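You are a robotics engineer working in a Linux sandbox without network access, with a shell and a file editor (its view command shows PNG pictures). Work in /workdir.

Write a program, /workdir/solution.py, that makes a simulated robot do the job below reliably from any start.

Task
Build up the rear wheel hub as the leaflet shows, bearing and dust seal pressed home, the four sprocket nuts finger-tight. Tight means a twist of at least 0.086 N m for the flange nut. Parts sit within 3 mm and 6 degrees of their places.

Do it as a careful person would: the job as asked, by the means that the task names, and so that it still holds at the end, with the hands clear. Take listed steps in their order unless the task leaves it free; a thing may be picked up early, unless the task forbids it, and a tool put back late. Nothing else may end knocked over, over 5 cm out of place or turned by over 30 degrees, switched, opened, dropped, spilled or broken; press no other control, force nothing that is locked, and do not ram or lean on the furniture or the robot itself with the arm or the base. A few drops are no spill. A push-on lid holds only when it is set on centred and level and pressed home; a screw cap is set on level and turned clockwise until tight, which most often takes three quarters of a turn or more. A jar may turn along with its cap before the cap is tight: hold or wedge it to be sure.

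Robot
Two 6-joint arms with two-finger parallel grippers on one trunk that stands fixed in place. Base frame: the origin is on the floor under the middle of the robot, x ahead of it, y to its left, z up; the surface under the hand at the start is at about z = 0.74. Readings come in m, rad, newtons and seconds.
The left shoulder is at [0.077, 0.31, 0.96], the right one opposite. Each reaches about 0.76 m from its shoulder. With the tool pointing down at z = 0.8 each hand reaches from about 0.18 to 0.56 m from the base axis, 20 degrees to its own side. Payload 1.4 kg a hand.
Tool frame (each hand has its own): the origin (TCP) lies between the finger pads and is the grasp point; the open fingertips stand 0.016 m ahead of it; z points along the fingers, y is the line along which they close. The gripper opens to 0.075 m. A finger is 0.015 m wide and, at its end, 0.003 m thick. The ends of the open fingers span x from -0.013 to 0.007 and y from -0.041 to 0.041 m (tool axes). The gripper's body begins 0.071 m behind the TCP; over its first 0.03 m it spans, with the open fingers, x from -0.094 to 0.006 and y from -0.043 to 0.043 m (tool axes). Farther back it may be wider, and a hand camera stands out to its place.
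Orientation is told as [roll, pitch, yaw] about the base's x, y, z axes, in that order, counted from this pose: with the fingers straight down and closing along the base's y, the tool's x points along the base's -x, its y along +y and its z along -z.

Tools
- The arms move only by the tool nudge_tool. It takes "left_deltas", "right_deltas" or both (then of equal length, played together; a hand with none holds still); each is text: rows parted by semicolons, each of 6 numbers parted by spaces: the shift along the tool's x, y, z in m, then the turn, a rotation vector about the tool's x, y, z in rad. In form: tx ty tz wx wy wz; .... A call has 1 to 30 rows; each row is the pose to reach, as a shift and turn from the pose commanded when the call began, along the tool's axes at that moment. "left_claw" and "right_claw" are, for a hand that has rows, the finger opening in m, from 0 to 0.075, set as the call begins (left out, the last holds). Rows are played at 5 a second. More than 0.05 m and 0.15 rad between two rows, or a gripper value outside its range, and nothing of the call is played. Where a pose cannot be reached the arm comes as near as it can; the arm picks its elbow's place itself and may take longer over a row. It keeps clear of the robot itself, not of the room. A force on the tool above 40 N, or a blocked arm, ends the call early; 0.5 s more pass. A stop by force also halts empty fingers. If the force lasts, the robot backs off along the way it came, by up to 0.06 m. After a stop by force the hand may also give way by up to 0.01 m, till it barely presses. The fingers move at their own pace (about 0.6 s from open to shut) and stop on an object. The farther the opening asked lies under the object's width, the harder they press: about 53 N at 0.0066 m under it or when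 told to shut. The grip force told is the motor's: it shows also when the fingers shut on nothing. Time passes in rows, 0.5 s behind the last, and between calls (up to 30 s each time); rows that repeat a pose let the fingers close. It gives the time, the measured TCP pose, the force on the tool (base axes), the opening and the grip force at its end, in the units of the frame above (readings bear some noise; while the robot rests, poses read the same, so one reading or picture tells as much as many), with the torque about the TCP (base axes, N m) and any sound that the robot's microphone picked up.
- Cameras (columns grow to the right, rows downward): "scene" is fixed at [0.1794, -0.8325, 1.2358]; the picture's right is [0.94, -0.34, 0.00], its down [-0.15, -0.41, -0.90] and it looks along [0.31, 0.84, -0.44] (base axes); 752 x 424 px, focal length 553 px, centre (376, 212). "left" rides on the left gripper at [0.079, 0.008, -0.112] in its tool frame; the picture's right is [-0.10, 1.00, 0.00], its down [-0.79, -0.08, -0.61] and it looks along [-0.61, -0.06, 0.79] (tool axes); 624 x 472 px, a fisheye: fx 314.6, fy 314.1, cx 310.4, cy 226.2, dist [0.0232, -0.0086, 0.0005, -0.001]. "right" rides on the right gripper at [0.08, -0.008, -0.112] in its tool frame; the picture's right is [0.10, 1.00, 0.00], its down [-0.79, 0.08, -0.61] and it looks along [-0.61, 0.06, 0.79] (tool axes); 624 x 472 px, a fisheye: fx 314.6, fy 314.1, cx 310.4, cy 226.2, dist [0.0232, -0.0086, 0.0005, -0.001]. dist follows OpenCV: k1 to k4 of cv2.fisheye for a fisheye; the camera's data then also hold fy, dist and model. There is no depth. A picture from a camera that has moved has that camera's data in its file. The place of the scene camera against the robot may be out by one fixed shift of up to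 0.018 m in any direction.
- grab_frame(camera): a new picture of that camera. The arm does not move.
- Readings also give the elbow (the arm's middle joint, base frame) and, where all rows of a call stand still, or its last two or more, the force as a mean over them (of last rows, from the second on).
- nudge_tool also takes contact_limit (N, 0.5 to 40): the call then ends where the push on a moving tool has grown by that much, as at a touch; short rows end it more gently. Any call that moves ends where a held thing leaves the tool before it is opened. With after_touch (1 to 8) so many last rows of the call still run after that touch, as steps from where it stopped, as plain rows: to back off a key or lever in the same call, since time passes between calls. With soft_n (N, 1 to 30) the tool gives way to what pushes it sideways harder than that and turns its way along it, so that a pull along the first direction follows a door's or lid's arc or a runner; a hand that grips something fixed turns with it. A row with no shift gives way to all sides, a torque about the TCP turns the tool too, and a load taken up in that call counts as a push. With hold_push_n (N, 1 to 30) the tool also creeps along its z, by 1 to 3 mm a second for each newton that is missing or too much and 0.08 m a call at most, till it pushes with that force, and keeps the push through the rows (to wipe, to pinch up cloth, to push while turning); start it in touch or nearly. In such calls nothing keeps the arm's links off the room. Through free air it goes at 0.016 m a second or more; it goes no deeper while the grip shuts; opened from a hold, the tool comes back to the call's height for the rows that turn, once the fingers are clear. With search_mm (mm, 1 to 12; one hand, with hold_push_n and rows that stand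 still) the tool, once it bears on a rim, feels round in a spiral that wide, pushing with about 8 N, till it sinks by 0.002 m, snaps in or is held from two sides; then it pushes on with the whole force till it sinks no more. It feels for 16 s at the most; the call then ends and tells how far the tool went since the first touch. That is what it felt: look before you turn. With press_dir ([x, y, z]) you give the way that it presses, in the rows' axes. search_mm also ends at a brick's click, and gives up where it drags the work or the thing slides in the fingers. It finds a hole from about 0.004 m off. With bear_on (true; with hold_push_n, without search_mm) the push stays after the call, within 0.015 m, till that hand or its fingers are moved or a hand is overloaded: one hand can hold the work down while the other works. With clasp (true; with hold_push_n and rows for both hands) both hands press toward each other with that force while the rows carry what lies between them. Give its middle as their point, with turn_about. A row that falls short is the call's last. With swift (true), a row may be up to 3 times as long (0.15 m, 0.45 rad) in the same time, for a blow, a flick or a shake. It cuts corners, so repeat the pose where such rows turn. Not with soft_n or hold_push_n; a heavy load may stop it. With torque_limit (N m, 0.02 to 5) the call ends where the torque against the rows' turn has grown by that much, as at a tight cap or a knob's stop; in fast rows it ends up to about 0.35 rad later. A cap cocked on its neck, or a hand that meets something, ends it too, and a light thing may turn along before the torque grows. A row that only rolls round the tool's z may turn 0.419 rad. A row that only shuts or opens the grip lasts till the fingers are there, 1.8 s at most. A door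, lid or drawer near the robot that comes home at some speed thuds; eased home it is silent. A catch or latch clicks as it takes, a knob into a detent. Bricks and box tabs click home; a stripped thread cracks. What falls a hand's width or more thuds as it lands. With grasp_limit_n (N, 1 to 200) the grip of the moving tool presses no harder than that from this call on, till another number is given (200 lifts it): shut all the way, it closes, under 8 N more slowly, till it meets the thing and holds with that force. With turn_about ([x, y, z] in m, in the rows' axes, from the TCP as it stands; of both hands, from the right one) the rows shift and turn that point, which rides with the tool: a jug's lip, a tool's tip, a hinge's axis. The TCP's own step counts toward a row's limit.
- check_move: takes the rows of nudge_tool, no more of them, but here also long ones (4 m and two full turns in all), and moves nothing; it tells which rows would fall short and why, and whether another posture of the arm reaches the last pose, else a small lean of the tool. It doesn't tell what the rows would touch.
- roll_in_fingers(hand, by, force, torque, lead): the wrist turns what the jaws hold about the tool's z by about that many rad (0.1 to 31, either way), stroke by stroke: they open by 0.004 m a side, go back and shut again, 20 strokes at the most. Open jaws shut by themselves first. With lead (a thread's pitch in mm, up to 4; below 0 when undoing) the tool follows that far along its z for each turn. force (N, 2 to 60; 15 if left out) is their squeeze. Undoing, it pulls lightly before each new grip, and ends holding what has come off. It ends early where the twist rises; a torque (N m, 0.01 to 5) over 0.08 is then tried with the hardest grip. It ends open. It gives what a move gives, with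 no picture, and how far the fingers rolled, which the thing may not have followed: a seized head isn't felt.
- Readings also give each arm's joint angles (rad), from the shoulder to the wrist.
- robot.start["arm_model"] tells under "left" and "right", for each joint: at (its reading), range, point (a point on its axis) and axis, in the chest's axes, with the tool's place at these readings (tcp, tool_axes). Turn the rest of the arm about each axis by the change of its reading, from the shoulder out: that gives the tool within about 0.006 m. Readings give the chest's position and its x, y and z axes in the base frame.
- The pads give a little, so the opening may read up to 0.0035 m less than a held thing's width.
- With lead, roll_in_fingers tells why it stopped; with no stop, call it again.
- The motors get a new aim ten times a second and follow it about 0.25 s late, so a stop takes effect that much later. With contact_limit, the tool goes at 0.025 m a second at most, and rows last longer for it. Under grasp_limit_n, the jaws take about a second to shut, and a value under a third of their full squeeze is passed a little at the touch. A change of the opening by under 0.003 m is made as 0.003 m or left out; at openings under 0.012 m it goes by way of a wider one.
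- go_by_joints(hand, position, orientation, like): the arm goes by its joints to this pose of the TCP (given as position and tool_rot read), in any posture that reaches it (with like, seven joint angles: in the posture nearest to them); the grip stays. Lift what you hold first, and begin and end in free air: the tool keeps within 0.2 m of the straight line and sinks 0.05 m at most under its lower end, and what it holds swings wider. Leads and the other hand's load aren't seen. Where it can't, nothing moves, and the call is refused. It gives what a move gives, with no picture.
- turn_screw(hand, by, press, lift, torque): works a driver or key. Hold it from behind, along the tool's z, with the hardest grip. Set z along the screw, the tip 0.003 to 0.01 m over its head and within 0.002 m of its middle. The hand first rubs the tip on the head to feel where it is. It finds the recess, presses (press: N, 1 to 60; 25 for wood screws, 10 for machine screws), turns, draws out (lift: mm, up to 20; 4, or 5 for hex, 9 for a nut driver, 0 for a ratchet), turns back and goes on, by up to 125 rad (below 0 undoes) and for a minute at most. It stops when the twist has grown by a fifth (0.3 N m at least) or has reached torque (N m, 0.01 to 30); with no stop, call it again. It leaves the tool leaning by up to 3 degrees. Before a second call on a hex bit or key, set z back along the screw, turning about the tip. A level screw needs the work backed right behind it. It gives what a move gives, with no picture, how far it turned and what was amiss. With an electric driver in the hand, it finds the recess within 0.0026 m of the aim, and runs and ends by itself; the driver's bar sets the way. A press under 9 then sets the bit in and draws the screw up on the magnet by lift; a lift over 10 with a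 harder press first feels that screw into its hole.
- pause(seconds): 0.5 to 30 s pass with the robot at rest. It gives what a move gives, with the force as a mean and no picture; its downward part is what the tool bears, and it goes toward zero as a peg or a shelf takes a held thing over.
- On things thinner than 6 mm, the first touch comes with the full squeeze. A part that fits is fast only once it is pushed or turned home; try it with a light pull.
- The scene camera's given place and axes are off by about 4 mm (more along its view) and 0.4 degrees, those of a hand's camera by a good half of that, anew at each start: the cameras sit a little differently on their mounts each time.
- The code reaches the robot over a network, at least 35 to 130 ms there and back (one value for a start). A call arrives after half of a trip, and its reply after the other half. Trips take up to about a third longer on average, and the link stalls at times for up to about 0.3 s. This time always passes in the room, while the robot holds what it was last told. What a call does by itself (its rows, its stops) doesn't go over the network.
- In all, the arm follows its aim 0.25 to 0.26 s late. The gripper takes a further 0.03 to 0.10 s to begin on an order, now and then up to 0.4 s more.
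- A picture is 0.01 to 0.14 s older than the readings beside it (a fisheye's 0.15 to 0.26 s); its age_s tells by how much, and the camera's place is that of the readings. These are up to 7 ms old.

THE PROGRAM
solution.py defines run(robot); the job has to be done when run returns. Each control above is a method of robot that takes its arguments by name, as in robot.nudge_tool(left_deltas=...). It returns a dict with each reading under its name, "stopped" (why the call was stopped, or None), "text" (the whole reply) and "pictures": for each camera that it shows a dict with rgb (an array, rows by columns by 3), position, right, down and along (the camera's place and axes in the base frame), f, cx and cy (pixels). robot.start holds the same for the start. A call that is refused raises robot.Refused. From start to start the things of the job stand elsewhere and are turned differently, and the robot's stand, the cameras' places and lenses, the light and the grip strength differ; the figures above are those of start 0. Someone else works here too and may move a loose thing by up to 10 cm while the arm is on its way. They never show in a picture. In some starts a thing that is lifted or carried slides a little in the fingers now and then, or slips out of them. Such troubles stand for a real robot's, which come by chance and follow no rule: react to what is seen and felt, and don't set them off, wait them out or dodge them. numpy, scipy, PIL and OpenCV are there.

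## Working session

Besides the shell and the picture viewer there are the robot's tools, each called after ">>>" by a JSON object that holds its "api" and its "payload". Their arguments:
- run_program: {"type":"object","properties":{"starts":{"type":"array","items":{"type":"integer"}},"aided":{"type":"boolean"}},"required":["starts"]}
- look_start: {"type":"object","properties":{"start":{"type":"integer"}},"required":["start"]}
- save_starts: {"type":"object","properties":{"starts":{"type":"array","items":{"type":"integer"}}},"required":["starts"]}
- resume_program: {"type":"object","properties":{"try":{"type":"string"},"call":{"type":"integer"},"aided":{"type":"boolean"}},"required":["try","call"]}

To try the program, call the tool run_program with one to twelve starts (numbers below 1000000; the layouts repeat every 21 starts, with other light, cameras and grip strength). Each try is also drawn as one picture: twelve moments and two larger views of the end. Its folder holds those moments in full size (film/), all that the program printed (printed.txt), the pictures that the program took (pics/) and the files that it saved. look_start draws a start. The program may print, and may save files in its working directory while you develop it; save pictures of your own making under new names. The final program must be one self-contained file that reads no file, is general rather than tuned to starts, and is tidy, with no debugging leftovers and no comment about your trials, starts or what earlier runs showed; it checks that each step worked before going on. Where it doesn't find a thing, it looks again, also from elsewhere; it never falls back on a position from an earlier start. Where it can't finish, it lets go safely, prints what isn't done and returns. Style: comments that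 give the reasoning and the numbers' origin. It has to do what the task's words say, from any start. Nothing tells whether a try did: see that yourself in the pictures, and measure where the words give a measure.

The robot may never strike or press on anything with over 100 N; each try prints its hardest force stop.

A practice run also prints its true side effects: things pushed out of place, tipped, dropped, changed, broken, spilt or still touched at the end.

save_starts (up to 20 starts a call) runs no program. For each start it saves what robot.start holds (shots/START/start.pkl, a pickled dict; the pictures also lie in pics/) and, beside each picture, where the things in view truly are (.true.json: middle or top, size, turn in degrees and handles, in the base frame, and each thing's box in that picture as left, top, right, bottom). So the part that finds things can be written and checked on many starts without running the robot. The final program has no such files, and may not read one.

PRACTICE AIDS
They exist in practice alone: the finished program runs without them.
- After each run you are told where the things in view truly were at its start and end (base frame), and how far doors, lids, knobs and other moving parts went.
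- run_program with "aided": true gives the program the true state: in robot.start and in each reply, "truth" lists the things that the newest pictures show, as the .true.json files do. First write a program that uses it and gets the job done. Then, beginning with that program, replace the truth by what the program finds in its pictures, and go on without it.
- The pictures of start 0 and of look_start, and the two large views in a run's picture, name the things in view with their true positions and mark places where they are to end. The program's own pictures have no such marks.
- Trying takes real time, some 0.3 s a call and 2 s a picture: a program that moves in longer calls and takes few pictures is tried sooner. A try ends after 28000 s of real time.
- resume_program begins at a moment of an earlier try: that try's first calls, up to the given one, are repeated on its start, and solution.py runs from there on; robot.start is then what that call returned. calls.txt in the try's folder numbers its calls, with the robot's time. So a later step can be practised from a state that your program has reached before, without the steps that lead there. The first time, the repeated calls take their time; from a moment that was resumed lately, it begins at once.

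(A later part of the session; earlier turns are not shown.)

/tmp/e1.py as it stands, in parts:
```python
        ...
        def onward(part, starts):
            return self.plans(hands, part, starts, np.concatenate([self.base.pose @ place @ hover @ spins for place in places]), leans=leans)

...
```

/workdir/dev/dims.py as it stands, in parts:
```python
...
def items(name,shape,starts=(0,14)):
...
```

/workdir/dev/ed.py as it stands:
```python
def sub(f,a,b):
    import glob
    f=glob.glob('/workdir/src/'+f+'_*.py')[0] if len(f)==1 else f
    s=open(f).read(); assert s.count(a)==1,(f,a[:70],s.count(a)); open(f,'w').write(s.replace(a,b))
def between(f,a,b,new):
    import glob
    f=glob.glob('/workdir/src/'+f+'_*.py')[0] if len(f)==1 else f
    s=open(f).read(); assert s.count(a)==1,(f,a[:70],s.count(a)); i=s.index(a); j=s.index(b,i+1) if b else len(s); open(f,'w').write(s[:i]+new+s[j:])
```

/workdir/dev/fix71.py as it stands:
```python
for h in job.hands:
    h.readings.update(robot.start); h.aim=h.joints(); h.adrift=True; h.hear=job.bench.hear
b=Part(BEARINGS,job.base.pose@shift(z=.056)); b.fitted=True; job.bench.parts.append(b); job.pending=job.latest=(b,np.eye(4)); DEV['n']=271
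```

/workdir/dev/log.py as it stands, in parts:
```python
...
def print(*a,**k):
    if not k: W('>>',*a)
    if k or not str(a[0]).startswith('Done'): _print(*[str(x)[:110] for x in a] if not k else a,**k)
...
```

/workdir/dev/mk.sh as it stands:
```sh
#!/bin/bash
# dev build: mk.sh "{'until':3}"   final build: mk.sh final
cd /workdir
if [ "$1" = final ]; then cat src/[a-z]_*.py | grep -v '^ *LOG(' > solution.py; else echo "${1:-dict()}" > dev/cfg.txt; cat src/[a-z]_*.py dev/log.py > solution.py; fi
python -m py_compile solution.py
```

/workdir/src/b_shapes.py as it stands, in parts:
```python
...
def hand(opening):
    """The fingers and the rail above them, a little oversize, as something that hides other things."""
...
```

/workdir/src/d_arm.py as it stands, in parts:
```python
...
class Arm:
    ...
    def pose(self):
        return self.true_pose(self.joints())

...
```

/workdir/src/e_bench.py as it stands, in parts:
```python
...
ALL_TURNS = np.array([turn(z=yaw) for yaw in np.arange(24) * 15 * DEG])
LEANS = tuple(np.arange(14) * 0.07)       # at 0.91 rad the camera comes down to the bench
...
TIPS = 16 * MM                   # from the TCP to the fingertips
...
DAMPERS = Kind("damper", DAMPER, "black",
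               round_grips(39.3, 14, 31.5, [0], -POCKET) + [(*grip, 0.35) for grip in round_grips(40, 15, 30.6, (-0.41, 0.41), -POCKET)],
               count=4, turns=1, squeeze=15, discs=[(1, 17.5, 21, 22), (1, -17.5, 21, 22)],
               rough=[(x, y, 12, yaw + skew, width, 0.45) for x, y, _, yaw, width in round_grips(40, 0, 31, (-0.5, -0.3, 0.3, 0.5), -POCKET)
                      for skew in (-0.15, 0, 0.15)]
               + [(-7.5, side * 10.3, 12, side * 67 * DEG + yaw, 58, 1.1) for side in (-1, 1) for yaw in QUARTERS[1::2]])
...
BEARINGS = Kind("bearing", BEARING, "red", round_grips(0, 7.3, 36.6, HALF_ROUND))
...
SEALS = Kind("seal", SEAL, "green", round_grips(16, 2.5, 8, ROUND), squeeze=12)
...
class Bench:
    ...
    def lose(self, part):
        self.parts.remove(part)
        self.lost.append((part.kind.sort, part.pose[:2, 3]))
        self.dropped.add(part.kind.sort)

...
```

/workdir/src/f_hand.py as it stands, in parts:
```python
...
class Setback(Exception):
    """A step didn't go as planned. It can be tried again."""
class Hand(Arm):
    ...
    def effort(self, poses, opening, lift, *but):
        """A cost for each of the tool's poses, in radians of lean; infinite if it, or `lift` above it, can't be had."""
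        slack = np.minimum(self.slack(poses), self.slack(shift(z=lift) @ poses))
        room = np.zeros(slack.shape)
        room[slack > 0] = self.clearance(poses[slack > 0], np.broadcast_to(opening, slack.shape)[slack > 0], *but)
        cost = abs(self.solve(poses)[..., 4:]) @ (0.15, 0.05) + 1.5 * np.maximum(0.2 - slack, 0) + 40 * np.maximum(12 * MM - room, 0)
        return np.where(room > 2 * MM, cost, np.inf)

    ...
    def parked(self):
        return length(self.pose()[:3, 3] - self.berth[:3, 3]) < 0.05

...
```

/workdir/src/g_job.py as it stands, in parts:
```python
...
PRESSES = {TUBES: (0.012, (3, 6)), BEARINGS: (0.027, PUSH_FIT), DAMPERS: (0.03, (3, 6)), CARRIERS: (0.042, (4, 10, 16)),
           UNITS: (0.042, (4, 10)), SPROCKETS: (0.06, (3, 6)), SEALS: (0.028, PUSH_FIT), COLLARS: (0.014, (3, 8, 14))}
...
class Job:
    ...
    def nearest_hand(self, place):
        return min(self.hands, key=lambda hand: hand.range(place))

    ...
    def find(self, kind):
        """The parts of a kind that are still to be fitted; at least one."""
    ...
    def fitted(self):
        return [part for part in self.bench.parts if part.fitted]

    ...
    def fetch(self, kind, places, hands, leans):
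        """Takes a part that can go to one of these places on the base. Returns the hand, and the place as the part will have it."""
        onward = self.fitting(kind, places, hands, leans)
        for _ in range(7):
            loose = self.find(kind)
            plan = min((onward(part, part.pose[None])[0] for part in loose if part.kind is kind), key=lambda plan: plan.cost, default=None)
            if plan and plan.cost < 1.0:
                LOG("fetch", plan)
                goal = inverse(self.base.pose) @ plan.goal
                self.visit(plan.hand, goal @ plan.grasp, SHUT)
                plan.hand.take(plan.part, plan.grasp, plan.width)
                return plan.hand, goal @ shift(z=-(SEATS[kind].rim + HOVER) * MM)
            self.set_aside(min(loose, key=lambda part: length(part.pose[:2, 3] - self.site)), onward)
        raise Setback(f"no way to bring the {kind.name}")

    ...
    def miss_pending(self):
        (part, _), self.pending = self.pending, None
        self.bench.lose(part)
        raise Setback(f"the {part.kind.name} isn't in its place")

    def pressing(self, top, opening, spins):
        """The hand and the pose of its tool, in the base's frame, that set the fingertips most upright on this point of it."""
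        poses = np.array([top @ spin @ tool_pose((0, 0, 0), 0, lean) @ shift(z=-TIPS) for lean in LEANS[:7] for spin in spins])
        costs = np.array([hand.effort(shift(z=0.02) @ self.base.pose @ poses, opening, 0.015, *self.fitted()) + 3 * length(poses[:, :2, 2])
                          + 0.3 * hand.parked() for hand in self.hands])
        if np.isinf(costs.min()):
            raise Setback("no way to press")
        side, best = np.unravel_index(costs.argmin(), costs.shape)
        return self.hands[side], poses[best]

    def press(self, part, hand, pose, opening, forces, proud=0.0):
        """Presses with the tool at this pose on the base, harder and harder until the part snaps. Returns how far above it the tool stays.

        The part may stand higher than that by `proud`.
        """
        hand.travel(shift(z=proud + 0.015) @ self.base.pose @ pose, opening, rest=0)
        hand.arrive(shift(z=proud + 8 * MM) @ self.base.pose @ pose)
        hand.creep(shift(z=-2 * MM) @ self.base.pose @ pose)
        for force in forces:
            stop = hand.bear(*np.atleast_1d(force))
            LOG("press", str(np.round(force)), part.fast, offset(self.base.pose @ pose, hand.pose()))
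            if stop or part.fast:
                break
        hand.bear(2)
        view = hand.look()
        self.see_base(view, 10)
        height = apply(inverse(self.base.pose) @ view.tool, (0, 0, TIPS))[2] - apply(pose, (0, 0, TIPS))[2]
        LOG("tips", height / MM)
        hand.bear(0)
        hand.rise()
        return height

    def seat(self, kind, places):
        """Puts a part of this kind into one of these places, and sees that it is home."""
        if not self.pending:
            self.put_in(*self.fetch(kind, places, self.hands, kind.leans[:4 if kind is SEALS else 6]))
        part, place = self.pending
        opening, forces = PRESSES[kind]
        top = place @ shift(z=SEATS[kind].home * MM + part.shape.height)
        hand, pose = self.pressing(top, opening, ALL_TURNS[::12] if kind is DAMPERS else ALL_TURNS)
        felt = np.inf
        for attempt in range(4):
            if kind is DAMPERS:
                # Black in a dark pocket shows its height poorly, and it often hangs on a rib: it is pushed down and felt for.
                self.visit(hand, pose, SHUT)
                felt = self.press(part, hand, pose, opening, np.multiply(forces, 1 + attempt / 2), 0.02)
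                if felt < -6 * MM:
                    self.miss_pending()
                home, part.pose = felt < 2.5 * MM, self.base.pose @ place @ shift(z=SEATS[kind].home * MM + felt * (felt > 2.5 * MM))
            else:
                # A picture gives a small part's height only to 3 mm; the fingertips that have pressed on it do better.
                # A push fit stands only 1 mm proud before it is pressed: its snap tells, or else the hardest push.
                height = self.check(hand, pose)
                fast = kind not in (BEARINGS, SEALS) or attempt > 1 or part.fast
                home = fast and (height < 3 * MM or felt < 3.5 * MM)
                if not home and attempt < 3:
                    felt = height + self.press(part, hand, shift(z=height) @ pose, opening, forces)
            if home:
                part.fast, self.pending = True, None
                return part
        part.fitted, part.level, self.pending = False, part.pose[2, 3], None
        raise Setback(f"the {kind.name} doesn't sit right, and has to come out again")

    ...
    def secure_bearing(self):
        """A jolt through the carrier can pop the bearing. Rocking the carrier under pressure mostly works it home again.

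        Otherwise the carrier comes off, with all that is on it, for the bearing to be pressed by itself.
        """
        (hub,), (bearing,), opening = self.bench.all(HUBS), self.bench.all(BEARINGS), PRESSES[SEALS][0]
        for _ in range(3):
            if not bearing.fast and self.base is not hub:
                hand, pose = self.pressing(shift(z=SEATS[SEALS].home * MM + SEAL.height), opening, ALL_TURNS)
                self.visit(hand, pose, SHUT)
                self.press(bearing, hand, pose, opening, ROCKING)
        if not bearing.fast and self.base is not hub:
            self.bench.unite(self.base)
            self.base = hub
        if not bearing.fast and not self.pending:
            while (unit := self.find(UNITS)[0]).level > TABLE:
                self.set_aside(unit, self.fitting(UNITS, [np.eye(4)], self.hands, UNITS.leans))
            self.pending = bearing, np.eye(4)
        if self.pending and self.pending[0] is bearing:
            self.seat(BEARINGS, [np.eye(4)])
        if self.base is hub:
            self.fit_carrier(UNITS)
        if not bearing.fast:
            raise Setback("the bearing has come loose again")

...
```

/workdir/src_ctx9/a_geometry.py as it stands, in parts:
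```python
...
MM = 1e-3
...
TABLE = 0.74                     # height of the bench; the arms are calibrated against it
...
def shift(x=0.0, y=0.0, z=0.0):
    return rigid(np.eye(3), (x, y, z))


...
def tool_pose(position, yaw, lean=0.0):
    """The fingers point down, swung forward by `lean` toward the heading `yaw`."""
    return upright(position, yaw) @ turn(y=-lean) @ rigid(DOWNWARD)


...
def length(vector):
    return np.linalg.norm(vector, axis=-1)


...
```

```bash
cd /workdir; cat > /tmp/e.py <<'E'
exec(open('/workdir/dev/ed.py').read())
sub('g','''            loose = self.find(kind)
            plan = min((onward(part, part.pose[None])[0] for part in loose if part.kind is kind), key=lambda plan: plan.cost, default=None)
''','''            # One that sits askew on the hub comes off first, and is stood on the bench to be taken level.
            loose = self.find(kind)
            loose = [part for part in loose if part.level > TABLE] or loose
            plan = min((onward(part, part.pose[None])[0] for part in loose if part.kind is kind and part.level == TABLE),
                       key=lambda plan: plan.cost, default=None)
''')
sub('g','''                fast = kind not in (BEARINGS, SEALS) or attempt > 1 or part.fast
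''','''                fast = kind not in (BEARINGS, SEALS) or part.fast or attempt > 1 and felt < 3.5 * MM
''')
sub('g','''        part.fitted, part.level, self.pending = False, part.pose[2, 3], None
''','''        part.fitted, part.level, self.pending = False, part.pose[2, 3] + MM, None
''')
sub('f','''            self.bench.lose(part)
            raise Setback(f"the grip on''','''            # On the bench it may have been flicked away; jammed in the hub it stays, to be tried from another side.
            if part.level == TABLE:
                self.bench.lose(part)
            raise Setback(f"the grip on''')
E
python /tmp/e.py; dev/mk.sh "dict(until=4,resume='/workdir/runs/053_start71/ck03.pkl',fix=open('/workdir/dev/fix71.py').read())"
```

```text
(no output)
```

>>> {"api": "resume_program", "payload": {"try": "053_start71", "call": 271, "aided": true}}

```text
start 71: the program ran to its end; ended at 688 s after 149 calls; force stops 0; side effects: none; picture: runs/055_start71/film.png
truly, at the start (base frame, m): rear wheel hub middle [0.408, 0.049, 0.771], turned 76.0 degrees; black distance tube middle [0.423, 0.185, 0.757], turned 95.0 degrees; rubber damper middle [0.599, 0.015, 0.751], turned 154.0 degrees; rubber damper middle [0.515, 0.296, 0.751], turned -38.0 degrees; rubber damper middle [0.401, 0.263, 0.751], turned -138.0 degrees; rubber damper middle [0.432, 0.401, 0.751], turned 84.0 degrees; sprocket carrier middle [0.405, -0.147, 0.761], turned -116.0 degrees; chain sprocket middle [0.607, -0.18, 0.752], turned -76.0 degrees; silver axle collar middle [0.609, 0.217, 0.751], turned -43.0 degrees; wheel bearing middle [0.339, 0.361, 0.746], turned 94.0 degrees; green dust seal middle [0.559, 0.115, 0.744], turned -140.0 degrees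; flange nut middle [0.581, -0.308, 0.746], turned 69.0 degrees; flange nut middle [0.337, -0.383, 0.746], turned 22.0 degrees; flange nut middle [0.529, 0.03, 0.746], turned -83.0 degrees; flange nut middle [0.515, -0.316, 0.746], turned -1.0 degrees
truly, at the end (base frame, m): rear wheel hub middle [0.371, -0.046, 0.771], turned 76.0 degrees; black distance tube middle [0.372, -0.046, 0.772], turned 98.0 degrees; rubber damper middle [0.599, 0.015, 0.751], turned 154.0 degrees; rubber damper middle [0.515, 0.296, 0.751], turned -38.0 degrees; rubber damper middle [0.401, 0.263, 0.751], turned -138.0 degrees; rubber damper middle [0.432, 0.401, 0.751], turned 84.0 degrees; sprocket carrier middle [0.419, -0.298, 0.761], turned 180.0 degrees; chain sprocket middle [0.607, -0.18, 0.752], turned -76.0 degrees; silver axle collar middle [0.609, 0.217, 0.751], turned -43.0 degrees; wheel bearing middle [0.371, -0.046, 0.796], turned -55.0 degrees; green dust seal middle [0.559, 0.115, 0.744], turned -140.0 degrees; flange nut middle [0.581, -0.308, 0.746], turned 69.0 degrees; flange nut middle [0.337, -0.383, 0.746], turned 22.0 degrees; flange nut middle [0.529, 0.03, 0.746], turned -83.0 degrees; flange nut middle [0.515, -0.316, 0.746], turned -1.0 degrees
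Setback: the bearing doesn't sit right, and has to come out again
ALL DONE t=688
```

```bash
cd /workdir; grep -v " find \|patch" runs/055_start71/log.txt | sed -n '/come out again/,$p' | cut -c1-150
```

```text
#334 t570 >> Setback: the bearing doesn't sit right, and has to come out again
#335 t572 ferry bearing left lean 0.00 cost 0.21 [373.4 -45.1] -> [380.0 120.0]
#339 t581 sight bearing m 0.48 moved [-0.7 1.7 0.7 0.0 0.0 8.0] z 58.9
#341 t583 sight bearing m 0.46 moved [-0.2 0.3 0.8 0.0 0.0 3.8] z 59.0
#343 t586 sight bearing m 0.48 moved [-0.0 0.3 -0.1 0.0 0.0 0.9] z 58.1
#343 t586 miss [0.1 0.9 -1.4 -0.0 -0.3 0.7]
#345 t588 sight bearing m 0.47 moved [-0.6 0.2 -0.6 0.0 0.0 1.4] z 57.6
#345 t588 miss [0.1 0.1 2.3 -0.2 -0.1 1.6]
#347 t590 sight bearing m 0.52 moved [0.6 -1.2 0.8 0.0 0.0 3.4] z 59.0
#347 t590 miss [0.2 -0.2 3.8 0.1 -0.3 3.7]
#349 t592 sight bearing m 0.47 moved [0.9 -0.6 0.9 0.0 0.0 0.9] z 59.1
#349 t592 miss [0.2 0.1 0.4 -0.1 -0.0 1.0]
#351 t594 grip w35.8 m 0.38 off [-0.9 0.3 0.8 0.3 0.1 0.7]
#355 t600   held m 0.50 slid [0.0 0.2 -0.1 -0.3 0.2 -0.0]
#360 t608 fetch bearing left lean 0.00 cost 0.03 [379.6 119.2] -> [373.7 -45.1]
#371 t623 miss [-0.1 -0.4 0.5 0.0 -0.2 0.2]
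#373 t626 grip w35.7 m 0.67 off [-0.3 -0.1 1.4 0.5 -0.1 0.3]
#377 t632 gauge [2.0 -2.8 70.5 -0.2 -0.2 -0.0] m 0.69 0.73 w35.7 TRUE-est [0.2 0.4 0.5] h12
#379 t634 gauge [-2.2 2.7 68.8 -0.4 -0.1 -0.1] m 0.67 0.74 w35.7 TRUE-est [0.4 0.2 0.2] h13
#382 t637 gauge [-2.0 3.4 61.5 -0.2 -0.3 -0.1] m 0.70 0.74 w35.7 TRUE-est [0.0 -0.2 0.5] h12
#382 t637 touch -0.02289
#384 t640 gauge [1.1 -1.9 64.4 -0.1 -0.1 -0.0] m 0.72 0.76 w35.7 TRUE-est [0.1 -0.1 -0.4] h13
#386 t642 gauge [0.9 0.4 68.1 0.2 -0.1 -0.0] m 0.72 0.75 w35.7 TRUE-est [-0.1 -0.0 -0.1] h13
#388 t644 gauge [-1.1 -0.6 66.7 -0.2 -0.1 0.0] m 0.72 0.75 w35.7 TRUE-est [0.8 0.6 0.3] h13
#390 t646 gauge [0.6 0.9 68.1 0.0 -0.4 -0.3] m 0.74 0.76 w35.7 TRUE-est [0.2 -0.1 -0.1] h13
#392 t648 gauge [-0.3 -2.7 63.0 -0.4 0.1 0.0] m 0.70 0.74 w35.7 TRUE-est [0.0 0.2 -0.0] h13
#394 t651 gauge [0.9 0.2 68.0 -0.1 -0.2 0.1] m 0.71 0.75 w35.7 TRUE-est [0.2 -0.2 -0.0] h13
#397 t654 gauge [0.4 0.2 57.6 0.2 -0.2 0.1] m 0.69 0.72 w35.7 TRUE-est [0.9 0.4 0.4] h13
#402 t660 height bearing 1.1 tilt 1.7 m 0.74 TRUE-est [0.7 0.2 -0.1] h12
#407 t668 press 4 False [-0.3 -0.1 0.7 -0.2 -0.2 0.1]
#408 t669 press 10 False [-0.8 -0.7 -0.4 -0.3 -0.1 0.1]
#409 t671 press 14 False [-1.4 -0.9 -1.3 -0.4 0.0 -0.0]
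#410 t672 press 18 False [-1.6 -1.4 -2.2 -0.3 0.1 -0.1]
#411 t673 press 22 False [-2.0 -1.5 -3.1 -0.4 0.1 -0.1]
#412 t674   said: heard: snap
#412 t674 press 26 True [-2.9 -1.7 -4.6 -0.4 0.3 -0.1]
#414 t676 tips 0.8122
#419 t682 height bearing 0.1 tilt 0.9 m 0.71 TRUE-est [-0.2 -0.0 -0.1] h12
#419 t682 >> Done: bearing
#419 t682 CHECKPOINT 4
#420 t688 >> ALL DONE t=688
```

```bash
cd /workdir; python - <<'E'
import glob,re,collections
B=[];S=[]
for d in sorted(sum([glob.glob('runs/%s_start*'%r) for r in ('033','034','035','038','041','045','053')],[])):
    try: L=open(d+'/log.txt').read().split('\n')
    except: continue
    last=None; ks=[]
    for i,l in enumerate(L):
        if ' height ' in l: last=l.split()[3]
        if 'heard' in l and 'snap' in l:
            m=[x for x in L[i+1:i+3] if ' press ' in x]
            if m: (B if last=='bearing' else S if last=='seal' else []).append((m[0].split()[3],d[5:].replace('_start','/')))
for n,X in (('bearing',B),('seal',S)):
    print(n,sorted(collections.Counter(x[0] for x in X).items(),key=lambda p:float(p[0]) if p[0].replace('.','').isdigit() else 0))
print([x for x in B if x[0].replace('.','').isdigit() and float(x[0])>=26],[x for x in S if x[0].replace('.','').isdigit() and float(x[0])>=26])
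E
```

```text
bearing [('10', 1), ('16', 10), ('18', 2), ('22', 18), ('26', 5), ('28', 14), ('30', 1)]
seal [('10', 7), ('14', 2), ('16', 8), ('18', 3), ('22', 14), ('26', 1), ('28', 7)]
[('28', '033/2'), ('28', '035/15'), ('28', '038/13'), ('28', '038/2'), ('28', '038/3'), ('28', '041/26'), ('28', '041/30'), ('28', '041/32'), ('28', '041/34'), ('28', '041/38'), ('28', '045/42'), ('28', '045/57'), ('28', '045/58'), ('28', '045/61'), ('30', '053/63'), ('26', '053/73'), ('26', '053/74'), ('26', '053/75'), ('26', '053/76'), ('26', '053/80')] [('28', '035/6'), ('28', '035/7'), ('28', '038/13'), ('28', '041/34'), ('28', '045/42'), ('28', '045/43'), ('28', '045/52'), ('26', '053/108')]
```

```bash
cd /workdir; cat > /tmp/e.py <<'E'
exec(open('/workdir/dev/ed.py').read())
between('g','    def pressing(self','    def press(self','''    def pressing(self, top, kind):
        """The hand and the pose of its tool, in the base's frame, that set the fingertips most upright on this point of it."""
        # An arm that reaches far is too soft for a push fit: it is stopped as blocked at some 30 N.
        hands = [self.nearest_hand(self.base.pose[:2, 3])] if kind in (BEARINGS, SEALS) else self.hands
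        poses = np.array([top @ spin @ tool_pose((0, 0, 0), 0, lean) @ shift(z=-TIPS)
                          for lean in LEANS[:7] for spin in ALL_TURNS[::12 if kind is DAMPERS else 1]])
        costs = np.array([hand.effort(shift(z=0.02) @ self.base.pose @ poses, PRESSES[kind][0], 0.015, *self.fitted())
                          + 3 * length(poses[:, :2, 2]) + 0.3 * hand.parked() for hand in hands])
        if np.isinf(costs.min()):
            raise Setback("no way to press")
        side, best = np.unravel_index(costs.argmin(), costs.shape)
        return hands[side], poses[best]

''')
sub('g','self.pressing(top, opening, ALL_TURNS[::12] if kind is DAMPERS else ALL_TURNS)','self.pressing(top, kind)')
sub('g','SEAL.height), opening, ALL_TURNS)','SEAL.height), SEALS)')
E
python /tmp/e.py; dev/mk.sh "dict()"; awk 'length>120' src/*.py | wc -l; which black yapf autopep8 ruff pyflakes; python -c "import black" 2>&1 | tail -1
```

```text
115
ModuleNotFoundError: No module named 'black'
which: no black in (/usr/local/sbin:/usr/local/bin:/usr/sbin:/usr/bin:/sbin:/bin)
which: no yapf in (/usr/local/sbin:/usr/local/bin:/usr/sbin:/usr/bin:/sbin:/bin)
which: no autopep8 in (/usr/local/sbin:/usr/local/bin:/usr/sbin:/usr/bin:/sbin:/bin)
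which: no ruff in (/usr/local/sbin:/usr/local/bin:/usr/sbin:/usr/bin:/sbin:/bin)
which: no pyflakes in (/usr/local/sbin:/usr/local/bin:/usr/sbin:/usr/bin:/sbin:/bin)
```

>>> {"api": "run_program", "payload": {"starts": [126,127,128,129,130,132,134,139,140,142,144,145], "aided": true}}

```text
start 126: the program ran to its end; ended at 2191 s after 1064 calls; force stops 0; side effects: none; picture: runs/056_start126/film.png
truly, at the start (base frame, m): rear wheel hub middle [0.508, -0.075, 0.771], turned -90.0 degrees; black distance tube middle [0.596, 0.179, 0.757], turned 103.0 degrees; rubber damper middle [0.36, -0.022, 0.751], turned 45.0 degrees; rubber damper middle [0.44, 0.303, 0.751], turned -37.0 degrees; rubber damper middle [0.588, 0.266, 0.751], turned -96.0 degrees; rubber damper middle [0.492, 0.192, 0.751], turned 77.0 degrees; sprocket carrier middle [0.383, -0.255, 0.761], turned -160.0 degrees; chain sprocket middle [0.574, -0.279, 0.752], turned -68.0 degrees; silver axle collar middle [0.619, -0.077, 0.751], turned 1.0 degrees; wheel bearing middle [0.407, 0.089, 0.746], turned 108.0 degrees; green dust seal middle [0.534, 0.118, 0.744], turned -27.0 degrees; flange nut middle [0.623, -0.032, 0.746], turned 98.0 degrees; flange nut middle [0.401, -0.134, 0.746], turned 1.0 degrees; flange nut middle [0.663, -0.138, 0.746], turned 136.0 degrees; flange nut middle [0.443, -0.374, 0.746], turned -75.0 degrees
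truly, at the end (base frame, m): rear wheel hub middle [0.368, -0.024, 0.771], turned -94.0 degrees; sprocket carrier middle [0.367, -0.024, 0.806], turned -94.0 degrees; chain sprocket middle [0.366, -0.024, 0.813], turned -94.0 degrees; silver axle collar middle [0.367, -0.024, 0.826], turned 31.0 degrees; green dust seal middle [0.367, -0.024, 0.819], turned -11.0 degrees; flange nut middle [0.332, -0.053, 0.822], turned 178.0 degrees; flange nut middle [0.396, -0.058, 0.822], turned 110.0 degrees; flange nut middle [0.401, 0.006, 0.822], turned -113.0 degrees; flange nut middle [0.337, 0.01, 0.822], turned 5.0 degrees
Setback: the damper slipped out of the fingers
Setback: the damper slipped out of the fingers
Setback: stopped in row 5 (left hand): the arm was blocked; the commanded pose is now the measured one
ALL DONE t=2191

start 127: the program ran to its end; ended at 2061 s after 966 calls; force stops 0; side effects: none; picture: runs/056_start127/film.png
truly, at the start (base frame, m): rear wheel hub middle [0.521, 0.033, 0.771], turned -78.0 degrees; black distance tube middle [0.593, 0.425, 0.757], turned -112.0 degrees; rubber damper middle [0.681, 0.281, 0.751], turned 113.0 degrees; rubber damper middle [0.461, 0.378, 0.751], turned -100.0 degrees; rubber damper middle [0.574, 0.218, 0.751], turned -31.0 degrees; rubber damper middle [0.379, 0.303, 0.751], turned 126.0 degrees; sprocket carrier middle [0.553, -0.446, 0.761], turned -38.0 degrees; chain sprocket middle [0.572, -0.225, 0.752], turned -65.0 degrees; silver axle collar middle [0.646, 0.121, 0.751], turned 52.0 degrees; wheel bearing middle [0.345, -0.14, 0.746], turned 74.0 degrees; green dust seal middle [0.385, 0.142, 0.744], turned -129.0 degrees; flange nut middle [0.422, -0.252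, 0.746], turned -15.0 degrees; flange nut middle [0.411, -0.344, 0.746], turned -28.0 degrees; flange nut middle [0.393, -0.145, 0.746], turned 106.0 degrees; flange nut middle [0.367, -0.293, 0.746], turned 66.0 degrees
truly, at the end (base frame, m): rear wheel hub middle [0.383, -0.026, 0.771], turned -76.0 degrees; sprocket carrier middle [0.383, -0.026, 0.806], turned -78.0 degrees; chain sprocket middle [0.383, -0.026, 0.813], turned -78.0 degrees; silver axle collar middle [0.383, -0.027, 0.826], turned 28.0 degrees; wheel bearing middle [0.383, -0.026, 0.796], turned -168.0 degrees; green dust seal middle [0.383, -0.026, 0.819], turned -161.0 degrees; flange nut middle [0.408, 0.011, 0.822], turned 63.0 degrees; flange nut middle [0.359, -0.064, 0.822], turned 63.0 degrees; flange nut middle [0.421, -0.051, 0.822], turned -119.0 degrees; flange nut middle [0.345, -0.002, 0.822], turned -173.0 degrees
ALL DONE t=2061

start 128: the program ran to its end; ended at 2741 s after 1325 calls; force stops 0; side effects: none; picture: runs/056_start128/film.png
truly, at the start (base frame, m): rear wheel hub middle [0.55, -0.037, 0.771], turned 75.0 degrees; black distance tube middle [0.425, -0.118, 0.757], turned -39.0 degrees; rubber damper middle [0.539, 0.142, 0.751], turned -64.0 degrees; rubber damper middle [0.408, 0.24, 0.751], turned -116.0 degrees; rubber damper middle [0.71, 0.139, 0.751], turned -166.0 degrees; rubber damper middle [0.612, 0.241, 0.751], turned 137.0 degrees; sprocket carrier middle [0.484, -0.26, 0.761], turned -86.0 degrees; chain sprocket middle [0.654, -0.28, 0.752], turned -77.0 degrees; silver axle collar middle [0.623, 0.109, 0.751], turned 10.0 degrees; wheel bearing middle [0.434, 0.122, 0.746], turned 176.0 degrees; green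 dust seal middle [0.399, -0.036, 0.744], turned 143.0 degrees; flange nut middle [0.703, -0.476, 0.746], turned -3.0 degrees; flange nut middle [0.505, -0.432, 0.746], turned 85.0 degrees; flange nut middle [0.49, -0.533, 0.746], turned 161.0 degrees; flange nut middle [0.391, -0.178, 0.746], turned 130.0 degrees
truly, at the end (base frame, m): rear wheel hub middle [0.418, -0.071, 0.771], turned 76.0 degrees; rubber damper middle [0.386, -0.091, 0.789], turned -148.0 degrees; rubber damper middle [0.399, -0.039, 0.789], turned 121.0 degrees; rubber damper middle [0.442, -0.101, 0.807], turned -50.0 degrees; rubber damper middle [0.45, -0.052, 0.789], turned 32.0 degrees; sprocket carrier middle [0.484, -0.26, 0.761], turned -86.0 degrees; chain sprocket middle [0.654, -0.28, 0.752], turned -77.0 degrees; silver axle collar middle [0.623, 0.109, 0.751], turned 10.0 degrees; wheel bearing middle [0.418, -0.071, 0.796], turned 148.0 degrees; green dust seal middle [0.429, -0.383, 0.744], turned 86.0 degrees; flange nut middle [0.703, -0.476, 0.746], turned -3.0 degrees; flange nut middle [0.505, -0.432, 0.746], turned 85.0 degrees; flange nut middle [0.49, -0.533, 0.746], turned 161.0 degrees; flange nut middle [0.391, -0.178, 0.746], turned 130.0 degrees
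Setback: the damper isn't where it was
Setback: the damper doesn't sit right, and has to come out again
Setback: the damper isn't where it was
Setback: the hand doesn't reach that far
Setback: the hand doesn't reach that far
Setback: no damper is to be found
Setback: no damper is to be found
Setback: no damper is to be found
Setback: no damper is to be found
Setback: no damper is to be found
Setback: no damper is to be found
Setback: no damper is to be found
Setback: no damper is to be found
Setback: no damper is to be found
Setback: no damper is to be found
Setback: no damper is to be found
Setback: no damper is to be found
Not done: damper 4 t=2741

start 129: the program ran to its end; ended at 2307 s after 1128 calls; force stops 0; side effects: none; picture: runs/056_start129/film.png
truly, at the start (base frame, m): rear wheel hub middle [0.648, 0.053, 0.771], turned -172.0 degrees; black distance tube middle [0.511, 0.258, 0.757], turned 60.0 degrees; rubber damper middle [0.687, 0.422, 0.751], turned 26.0 degrees; rubber damper middle [0.513, 0.17, 0.751], turned 8.0 degrees; rubber damper middle [0.606, 0.227, 0.751], turned -144.0 degrees; rubber damper middle [0.555, 0.368, 0.751], turned 145.0 degrees; sprocket carrier middle [0.468, -0.155, 0.761], turned 86.0 degrees; chain sprocket middle [0.663, -0.239, 0.75], turned -74.0 degrees; silver axle collar middle [0.742, 0.25, 0.751], turned 21.0 degrees; wheel bearing middle [0.475, 0.078, 0.746], turned -12.0 degrees; green dust seal middle [0.441, 0.205, 0.744], turned 75.0 degrees; flange nut middle [0.464, 0.018, 0.746], turned -167.0 degrees; flange nut middle [0.762, 0.066, 0.746], turned 103.0 degrees; flange nut middle [0.535, -0.349, 0.746], turned -96.0 degrees
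truly, at the end (base frame, m): rear wheel hub middle [0.453, -0.18, 0.771], turned -175.0 degrees; sprocket carrier middle [0.452, -0.18, 0.806], turned 94.0 degrees; chain sprocket middle [0.452, -0.181, 0.813], turned 4.0 degrees; silver axle collar middle [0.452, -0.18, 0.826], turned -102.0 degrees; green dust seal middle [0.452, -0.18, 0.819], turned 147.0 degrees; flange nut middle [0.423, -0.214, 0.822], turned -149.0 degrees; flange nut middle [0.486, -0.21, 0.822], turned -29.0 degrees; flange nut middle [0.482, -0.146, 0.822], turned 160.0 degrees; flange nut middle [0.418, -0.151, 0.822], turned 45.0 degrees
Setback: the tube isn't where it was
Setback: the sprocket slipped out of the fingers
ALL DONE t=2307

start 130: the program ran to its end; ended at 3172 s after 1176 calls; force stops 0; side effects: none; picture: runs/056_start130/film.png
truly, at the start (base frame, m): rear wheel hub middle [0.498, -0.129, 0.771], turned -83.0 degrees; black distance tube middle [0.56, -0.011, 0.757], turned 131.0 degrees; rubber damper middle [0.681, 0.053, 0.751], turned 24.0 degrees; rubber damper middle [0.449, 0.233, 0.751], turned 157.0 degrees; rubber damper middle [0.67, -0.112, 0.751], turned 142.0 degrees; rubber damper middle [0.576, 0.207, 0.751], turned -44.0 degrees; sprocket carrier middle [0.439, -0.311, 0.761], turned 23.0 degrees; chain sprocket middle [0.653, -0.325, 0.752], turned -70.0 degrees; silver axle collar middle [0.693, -0.03, 0.751], turned 147.0 degrees; wheel bearing middle [0.533, 0.289, 0.746], turned 48.0 degrees; green dust seal middle [0.453, 0.093, 0.744], turned -22.0 degrees; flange nut middle [0.37, -0.085, 0.746], turned 70.0 degrees; flange nut middle [0.505, -0.45, 0.746], turned -74.0 degrees; flange nut middle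 [0.485, -0.533, 0.746], turned 67.0 degrees; flange nut middle [0.504, -0.569, 0.746], turned -82.0 degrees
truly, at the end (base frame, m): rear wheel hub middle [0.439, -0.157, 0.771], turned -84.0 degrees; rubber damper middle [0.467, -0.181, 0.789], turned -39.0 degrees; rubber damper middle [0.409, -0.134, 0.789], turned 141.0 degrees; rubber damper middle [0.486, -0.447, 0.757], turned 63.0 degrees; rubber damper middle [0.415, -0.186, 0.789], turned -129.0 degrees; sprocket carrier middle [0.439, -0.311, 0.761], turned 23.0 degrees; chain sprocket middle [0.653, -0.325, 0.752], turned -70.0 degrees; silver axle collar middle [0.693, -0.03, 0.751], turned 147.0 degrees; wheel bearing middle [0.439, -0.157, 0.796], turned -20.0 degrees; green dust seal middle [0.453, 0.093, 0.744], turned -22.0 degrees; flange nut middle [0.37, -0.085, 0.746], turned 70.0 degrees; flange nut middle [0.52, -0.455, 0.746], turned -73.0 degrees; flange nut middle [0.485, -0.533, 0.746], turned 67.0 degrees; flange nut middle [0.504, -0.569, 0.746], turned -82.0 degrees
Setback: the damper isn't where it was
Setback: no damper is to be found
Setback: no damper is to be found
Setback: no damper is to be found
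Setback: no damper is to be found
Setback: no damper is to be found
Setback: no damper is to be found
Setback: no damper is to be found
Setback: no damper is to be found
Setback: no damper is to be found
Setback: no damper is to be found
Setback: no damper is to be found
Setback: no damper is to be found
Not done: damper 4 t=3172

start 132: the program ran to its end; ended at 2121 s after 1025 calls; force stops 0; side effects: none; picture: runs/056_start132/film.png
truly, at the start (base frame, m): rear wheel hub middle [0.583, -0.114, 0.771], turned -94.0 degrees; black distance tube middle [0.366, -0.111, 0.757], turned 47.0 degrees; rubber damper middle [0.45, -0.005, 0.751], turned -163.0 degrees; rubber damper middle [0.428, 0.191, 0.751], turned -27.0 degrees; rubber damper middle [0.565, 0.26, 0.751], turned -85.0 degrees; rubber damper middle [0.668, 0.102, 0.751], turned -152.0 degrees; sprocket carrier middle [0.414, -0.286, 0.761], turned -80.0 degrees; chain sprocket middle [0.653, -0.325, 0.752], turned -70.0 degrees; silver axle collar middle [0.578, 0.096, 0.751], turned -24.0 degrees; wheel bearing middle [0.404, -0.175, 0.746], turned 101.0 degrees; green dust seal middle [0.548, -0.311, 0.744], turned -120.0 degrees; flange nut middle [0.482, -0.427, 0.746], turned -109.0 degrees; flange nut middle [0.402, -0.561, 0.746], turned 136.0 degrees; flange nut middle [0.657, -0.467, 0.746], turned -170.0 degrees; flange nut middle [0.434, -0.389, 0.746], turned 2.0 degrees
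truly, at the end (base frame, m): rear wheel hub middle [0.423, -0.185, 0.771], turned -107.0 degrees; sprocket carrier middle [0.424, -0.184, 0.806], turned -17.0 degrees; chain sprocket middle [0.424, -0.184, 0.813], turned 72.0 degrees; silver axle collar middle [0.423, -0.185, 0.826], turned 8.0 degrees; green dust seal middle [0.424, -0.184, 0.819], turned -167.0 degrees; flange nut middle [0.444, -0.224, 0.822], turned 6.0 degrees; flange nut middle [0.463, -0.163, 0.822], turned -134.0 degrees; flange nut middle [0.403, -0.144, 0.822], turned -76.0 degrees; flange nut middle [0.384, -0.205, 0.822], turned 91.0 degrees
Setback: the tube slipped out of the fingers
Setback: the hub isn't where it was
Setback: the carrier isn't where it was
ALL DONE t=2121

start 134: the program ran to its end; ended at 2701 s after 1184 calls; force stops 0; side effects: none; picture: runs/056_start134/film.png
truly, at the start (base frame, m): rear wheel hub middle [0.408, 0.049, 0.771], turned 76.0 degrees; black distance tube middle [0.423, 0.185, 0.757], turned 95.0 degrees; rubber damper middle [0.599, 0.015, 0.751], turned 154.0 degrees; rubber damper middle [0.515, 0.296, 0.751], turned -38.0 degrees; rubber damper middle [0.401, 0.263, 0.751], turned -138.0 degrees; rubber damper middle [0.432, 0.401, 0.751], turned 84.0 degrees; sprocket carrier middle [0.405, -0.147, 0.761], turned -116.0 degrees; chain sprocket middle [0.607, -0.18, 0.752], turned -76.0 degrees; silver axle collar middle [0.609, 0.217, 0.751], turned -43.0 degrees; wheel bearing middle [0.339, 0.361, 0.746], turned 94.0 degrees; green dust seal middle [0.559, 0.115, 0.744], turned -140.0 degrees; flange nut middle [0.581, -0.308, 0.746], turned 69.0 degrees; flange nut middle [0.337, -0.383, 0.746],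 turned 22.0 degrees; flange nut middle [0.529, 0.03, 0.746], turned -83.0 degrees; flange nut middle [0.515, -0.316, 0.746], turned -1.0 degrees
truly, at the end (base frame, m): rear wheel hub middle [0.373, -0.042, 0.771], turned 75.0 degrees; sprocket carrier middle [0.371, -0.041, 0.806], turned -104.0 degrees; chain sprocket middle [0.494, -0.072, 0.775], turned -103.0 degrees; silver axle collar middle [0.609, 0.217, 0.751], turned -43.0 degrees; green dust seal middle [0.559, 0.115, 0.744], turned -140.0 degrees; flange nut middle [0.581, -0.308, 0.746], turned 69.0 degrees; flange nut middle [0.337, -0.383, 0.746], turned 22.0 degrees; flange nut middle [0.529, 0.03, 0.746], turned -83.0 degrees; flange nut middle [0.515, -0.316, 0.746], turned -1.0 degrees
Setback: the damper isn't where it was
Setback: the sprocket slipped out of the fingers
Setback: no sprocket is to be found
Setback: no sprocket is to be found
Setback: no sprocket is to be found
Setback: no sprocket is to be found
Setback: no sprocket is to be found
Setback: no sprocket is to be found
Setback: no sprocket is to be found
Setback: no sprocket is to be found
Setback: no sprocket is to be found
Setback: no sprocket is to be found
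Setback: no sprocket is to be found
Not done: sprocket t=2701

start 139: the program ran to its end; ended at 2348 s after 1169 calls; force stops 0; side effects: none; picture: runs/056_start139/film.png
truly, at the start (base frame, m): rear wheel hub middle [0.671, 0.026, 0.771], turned -178.0 degrees; black distance tube middle [0.447, 0.062, 0.757], turned -25.0 degrees; rubber damper middle [0.539, 0.187, 0.751], turned -172.0 degrees; rubber damper middle [0.477, 0.268, 0.751], turned -82.0 degrees; rubber damper middle [0.693, 0.194, 0.751], turned 100.0 degrees; rubber damper middle [0.756, 0.315, 0.751], turned -160.0 degrees; sprocket carrier middle [0.525, -0.174, 0.761], turned -87.0 degrees; chain sprocket middle [0.703, -0.175, 0.752], turned -70.0 degrees; silver axle collar middle [0.615, 0.317, 0.751], turned 51.0 degrees; wheel bearing middle [0.448, 0.116, 0.746], turned 55.0 degrees; green dust seal middle [0.498, 0.009, 0.744], turned 0.0 degrees; flange nut middle [0.459, -0.065, 0.746], turned -103.0 degrees; flange nut middle [0.455, -0.309, 0.746], turned 27.0 degrees; flange nut middle [0.498, -0.077, 0.746], turned -84.0 degrees; flange nut middle [0.525, -0.32, 0.746], turned -148.0 degrees
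truly, at the end (base frame, m): rear wheel hub middle [0.464, -0.182, 0.771], turned -172.0 degrees; sprocket carrier middle [0.464, -0.181, 0.806], turned -173.0 degrees; chain sprocket middle [0.464, -0.18, 0.813], turned -83.0 degrees; silver axle collar middle [0.464, -0.181, 0.826], turned -34.0 degrees; green dust seal middle [0.464, -0.181, 0.819], turned -114.0 degrees; flange nut middle [0.492, -0.146, 0.822], turned -83.0 degrees; flange nut middle [0.429, -0.153, 0.822], turned 103.0 degrees; flange nut middle [0.436, -0.216, 0.822], turned -30.0 degrees; flange nut middle [0.499, -0.209, 0.822], turned -88.0 degrees
Setback: the hub isn't where it was
Setback: the sprocket slipped out of the fingers
ALL DONE t=2348

start 140: the program ran to its end; ended at 2007 s after 922 calls; force stops 0; side effects: none; picture: runs/056_start140/film.png
truly, at the start (base frame, m): rear wheel hub middle [0.437, -0.022, 0.771], turned 85.0 degrees; black distance tube middle [0.658, -0.04, 0.757], turned 81.0 degrees; rubber damper middle [0.589, -0.012, 0.751], turned -77.0 degrees; rubber damper middle [0.363, 0.117, 0.751], turned 66.0 degrees; rubber damper middle [0.661, 0.222, 0.751], turned 94.0 degrees; rubber damper middle [0.377, 0.248, 0.751], turned -32.0 degrees; sprocket carrier middle [0.376, -0.305, 0.761], turned -176.0 degrees; chain sprocket middle [0.603, -0.275, 0.752], turned -70.0 degrees; silver axle collar middle [0.541, 0.221, 0.751], turned -49.0 degrees; wheel bearing middle [0.605, 0.095, 0.746], turned 173.0 degrees; green dust seal middle [0.526, 0.1, 0.744], turned -96.0 degrees; flange nut middle [0.41, -0.487, 0.746], turned 126.0 degrees; flange nut middle [0.556, -0.422, 0.746], turned -23.0 degrees; flange nut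 middle [0.467, -0.313, 0.746], turned 56.0 degrees; flange nut middle [0.457, -0.411, 0.746], turned 3.0 degrees
truly, at the end (base frame, m): rear wheel hub middle [0.38, -0.017, 0.771], turned 85.0 degrees; sprocket carrier middle [0.38, -0.016, 0.806], turned -96.0 degrees; chain sprocket middle [0.38, -0.017, 0.813], turned -96.0 degrees; silver axle collar middle [0.38, -0.016, 0.826], turned 124.0 degrees; green dust seal middle [0.38, -0.016, 0.819], turned -141.0 degrees; flange nut middle [0.351, 0.019, 0.822], turned -115.0 degrees; flange nut middle [0.415, 0.012, 0.822], turned 16.0 degrees; flange nut middle [0.345, -0.045, 0.822], turned 121.0 degrees; flange nut middle [0.408, -0.051, 0.822], turned 115.0 degrees
ALL DONE t=2007

start 142: the program ran to its end; ended at 2326 s after 1059 calls; force stops 0; side effects: none; picture: runs/056_start142/film.png
truly, at the start (base frame, m): rear wheel hub middle [0.425, 0.011, 0.771], turned 167.0 degrees; black distance tube middle [0.333, 0.17, 0.757], turned -62.0 degrees; rubber damper middle [0.462, 0.2, 0.751], turned -113.0 degrees; rubber damper middle [0.698, 0.247, 0.751], turned -103.0 degrees; rubber damper middle [0.593, -0.018, 0.751], turned -162.0 degrees; rubber damper middle [0.573, 0.345, 0.751], turned -156.0 degrees; sprocket carrier middle [0.434, -0.245, 0.761], turned -90.0 degrees; chain sprocket middle [0.603, -0.275, 0.752], turned -70.0 degrees; silver axle collar middle [0.556, 0.232, 0.751], turned 3.0 degrees; wheel bearing middle [0.6, -0.132, 0.746], turned 169.0 degrees; green dust seal middle [0.568, 0.079, 0.744], turned -123.0 degrees; flange nut middle [0.33, -0.29, 0.746], turned -71.0 degrees; flange nut middle [0.406, -0.119, 0.746], turned 124.0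 degrees; flange nut middle [0.502, -0.103, 0.746], turned 50.0 degrees; flange nut middle [0.469, -0.419, 0.746], turned 34.0 degrees
truly, at the end (base frame, m): rear wheel hub middle [0.362, -0.031, 0.771], turned 167.0 degrees; sprocket carrier middle [0.361, -0.03, 0.806], turned -14.0 degrees; chain sprocket middle [0.36, -0.031, 0.813], turned -104.0 degrees; silver axle collar middle [0.361, -0.03, 0.826], turned 123.0 degrees; green dust seal middle [0.361, -0.03, 0.819], turned -66.0 degrees; flange nut middle [0.384, -0.069, 0.822], turned -4.0 degrees; flange nut middle [0.4, -0.007, 0.822], turned -119.0 degrees; flange nut middle [0.323, -0.053, 0.822], turned -124.0 degrees; flange nut middle [0.338, 0.008, 0.822], turned 123.0 degrees
Setback: the bearing has to be taken another way
Setback: the damper has to be taken another way
Setback: the damper slipped out of the fingers
ALL DONE t=2326

start 144: the program ran to its end; ended at 2287 s after 1150 calls; force stops 0; side effects: none; picture: runs/056_start144/film.png
truly, at the start (base frame, m): rear wheel hub middle [0.574, -0.022, 0.771], turned -168.0 degrees; black distance tube middle [0.541, 0.255, 0.757], turned 76.0 degrees; rubber damper middle [0.398, -0.134, 0.751], turned -115.0 degrees; rubber damper middle [0.369, 0.049, 0.751], turned -4.0 degrees; rubber damper middle [0.507, 0.354, 0.751], turned -157.0 degrees; rubber damper middle [0.483, 0.174, 0.751], turned 23.0 degrees; sprocket carrier middle [0.395, -0.271, 0.761], turned 95.0 degrees; chain sprocket middle [0.603, -0.275, 0.752], turned -70.0 degrees; silver axle collar middle [0.357, 0.229, 0.751], turned -76.0 degrees; wheel bearing middle [0.43, -0.016, 0.746], turned 52.0 degrees; green dust seal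 middle [0.608, 0.161, 0.744], turned -102.0 degrees; flange nut middle [0.38, -0.403, 0.746], turned -91.0 degrees; flange nut middle [0.449, -0.439, 0.746], turned 86.0 degrees; flange nut middle [0.622, -0.493, 0.746], turned -82.0 degrees; flange nut middle [0.524, -0.501, 0.746], turned -40.0 degrees
truly, at the end (base frame, m): rear wheel hub middle [0.373, -0.081, 0.771], turned -166.0 degrees; sprocket carrier middle [0.373, -0.081, 0.806], turned 103.0 degrees; chain sprocket middle [0.372, -0.081, 0.813], turned 13.0 degrees; silver axle collar middle [0.372, -0.08, 0.826], turned 0.0 degrees; green dust seal middle [0.373, -0.081, 0.819], turned -33.0 degrees; flange nut middle [0.397, -0.043, 0.822], turned 9.0 degrees; flange nut middle [0.411, -0.105, 0.822], turned 165.0 degrees; flange nut middle [0.348, -0.119, 0.822], turned -12.0 degrees; flange nut middle [0.335, -0.057, 0.822], turned -176.0 degrees
Setback: the bearing doesn't go in
Setback: the bearing doesn't go in
Setback: the damper isn't where it was
ALL DONE t=2286

start 145: the program ran to its end; ended at 2184 s after 1088 calls; force stops 0; side effects: none; picture: runs/056_start145/film.png
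truly, at the start (base frame, m): rear wheel hub middle [0.407, -0.015, 0.771], turned 0.0 degrees; black distance tube middle [0.483, 0.24, 0.757], turned -138.0 degrees; rubber damper middle [0.397, 0.28, 0.751], turned -27.0 degrees; rubber damper middle [0.742, 0.262, 0.751], turned 23.0 degrees; rubber damper middle [0.539, 0.121, 0.751], turned 95.0 degrees; rubber damper middle [0.543, -0.009, 0.751], turned 16.0 degrees; sprocket carrier middle [0.417, -0.23, 0.761], turned -71.0 degrees; chain sprocket middle [0.603, -0.225, 0.752], turned -70.0 degrees; silver axle collar middle [0.608, 0.148, 0.751], turned 170.0 degrees; wheel bearing middle [0.433, 0.13, 0.746], turned 49.0 degrees; green dust seal middle [0.652, -0.018, 0.744], turned -64.0 degrees; flange nut middle [0.407, -0.356, 0.746], turned 151.0 degrees; flange nut middle [0.471, -0.443, 0.746], turned 110.0 degrees; flange nut middle [0.591, -0.387, 0.746], turned 75.0 degrees; flange nut middle [0.405, -0.43, 0.746], turned 59.0 degrees
truly, at the end (base frame, m): rear wheel hub middle [0.384, -0.018, 0.771], turned -1.0 degrees; black distance tube middle [0.384, -0.017, 0.772], turned -136.0 degrees; rubber damper middle [0.358, 0.009, 0.789], turned 133.0 degrees; rubber damper middle [0.356, -0.043, 0.789], turned -137.0 degrees; rubber damper middle [0.411, 0.009, 0.789], turned 44.0 degrees; rubber damper middle [0.41, -0.045, 0.789], turned -47.0 degrees; sprocket carrier middle [0.383, -0.017, 0.806], turned -92.0 degrees; chain sprocket middle [0.382, -0.017, 0.813], turned -92.0 degrees; silver axle collar middle [0.608, 0.148, 0.751], turned 170.0 degrees; wheel bearing middle [0.384, -0.018, 0.796], turned 62.0 degrees; green dust seal middle [0.652, -0.018, 0.744], turned -64.0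 degrees; flange nut middle [0.352, 0.015, 0.822], turned -114.0 degrees; flange nut middle [0.416, 0.013, 0.822], turned -110.0 degrees; flange nut middle [0.35, -0.048, 0.822], turned 71.0 degrees; flange nut middle [0.47, -0.446, 0.746], turned -111.0 degrees
Setback: the grip on the damper is 33.0 mm wide
Setback: the grip on the nut is 16.1 mm wide
Setback: the nut isn't where it was
Setback: the nut has to be taken another way
Setback: the nut isn't where it was
Setback: the nut isn't where it was
Setback: the nut isn't where it was
Setback: the nut isn't where it was
Setback: the nut has to be taken another way
Setback: the nut isn't where it was
Setback: the nut isn't where it was
Setback: the nut has to be taken another way
Setback: the nut isn't where it was
Setback: the nut isn't where it was
Not done: nut 4 t=2184
```

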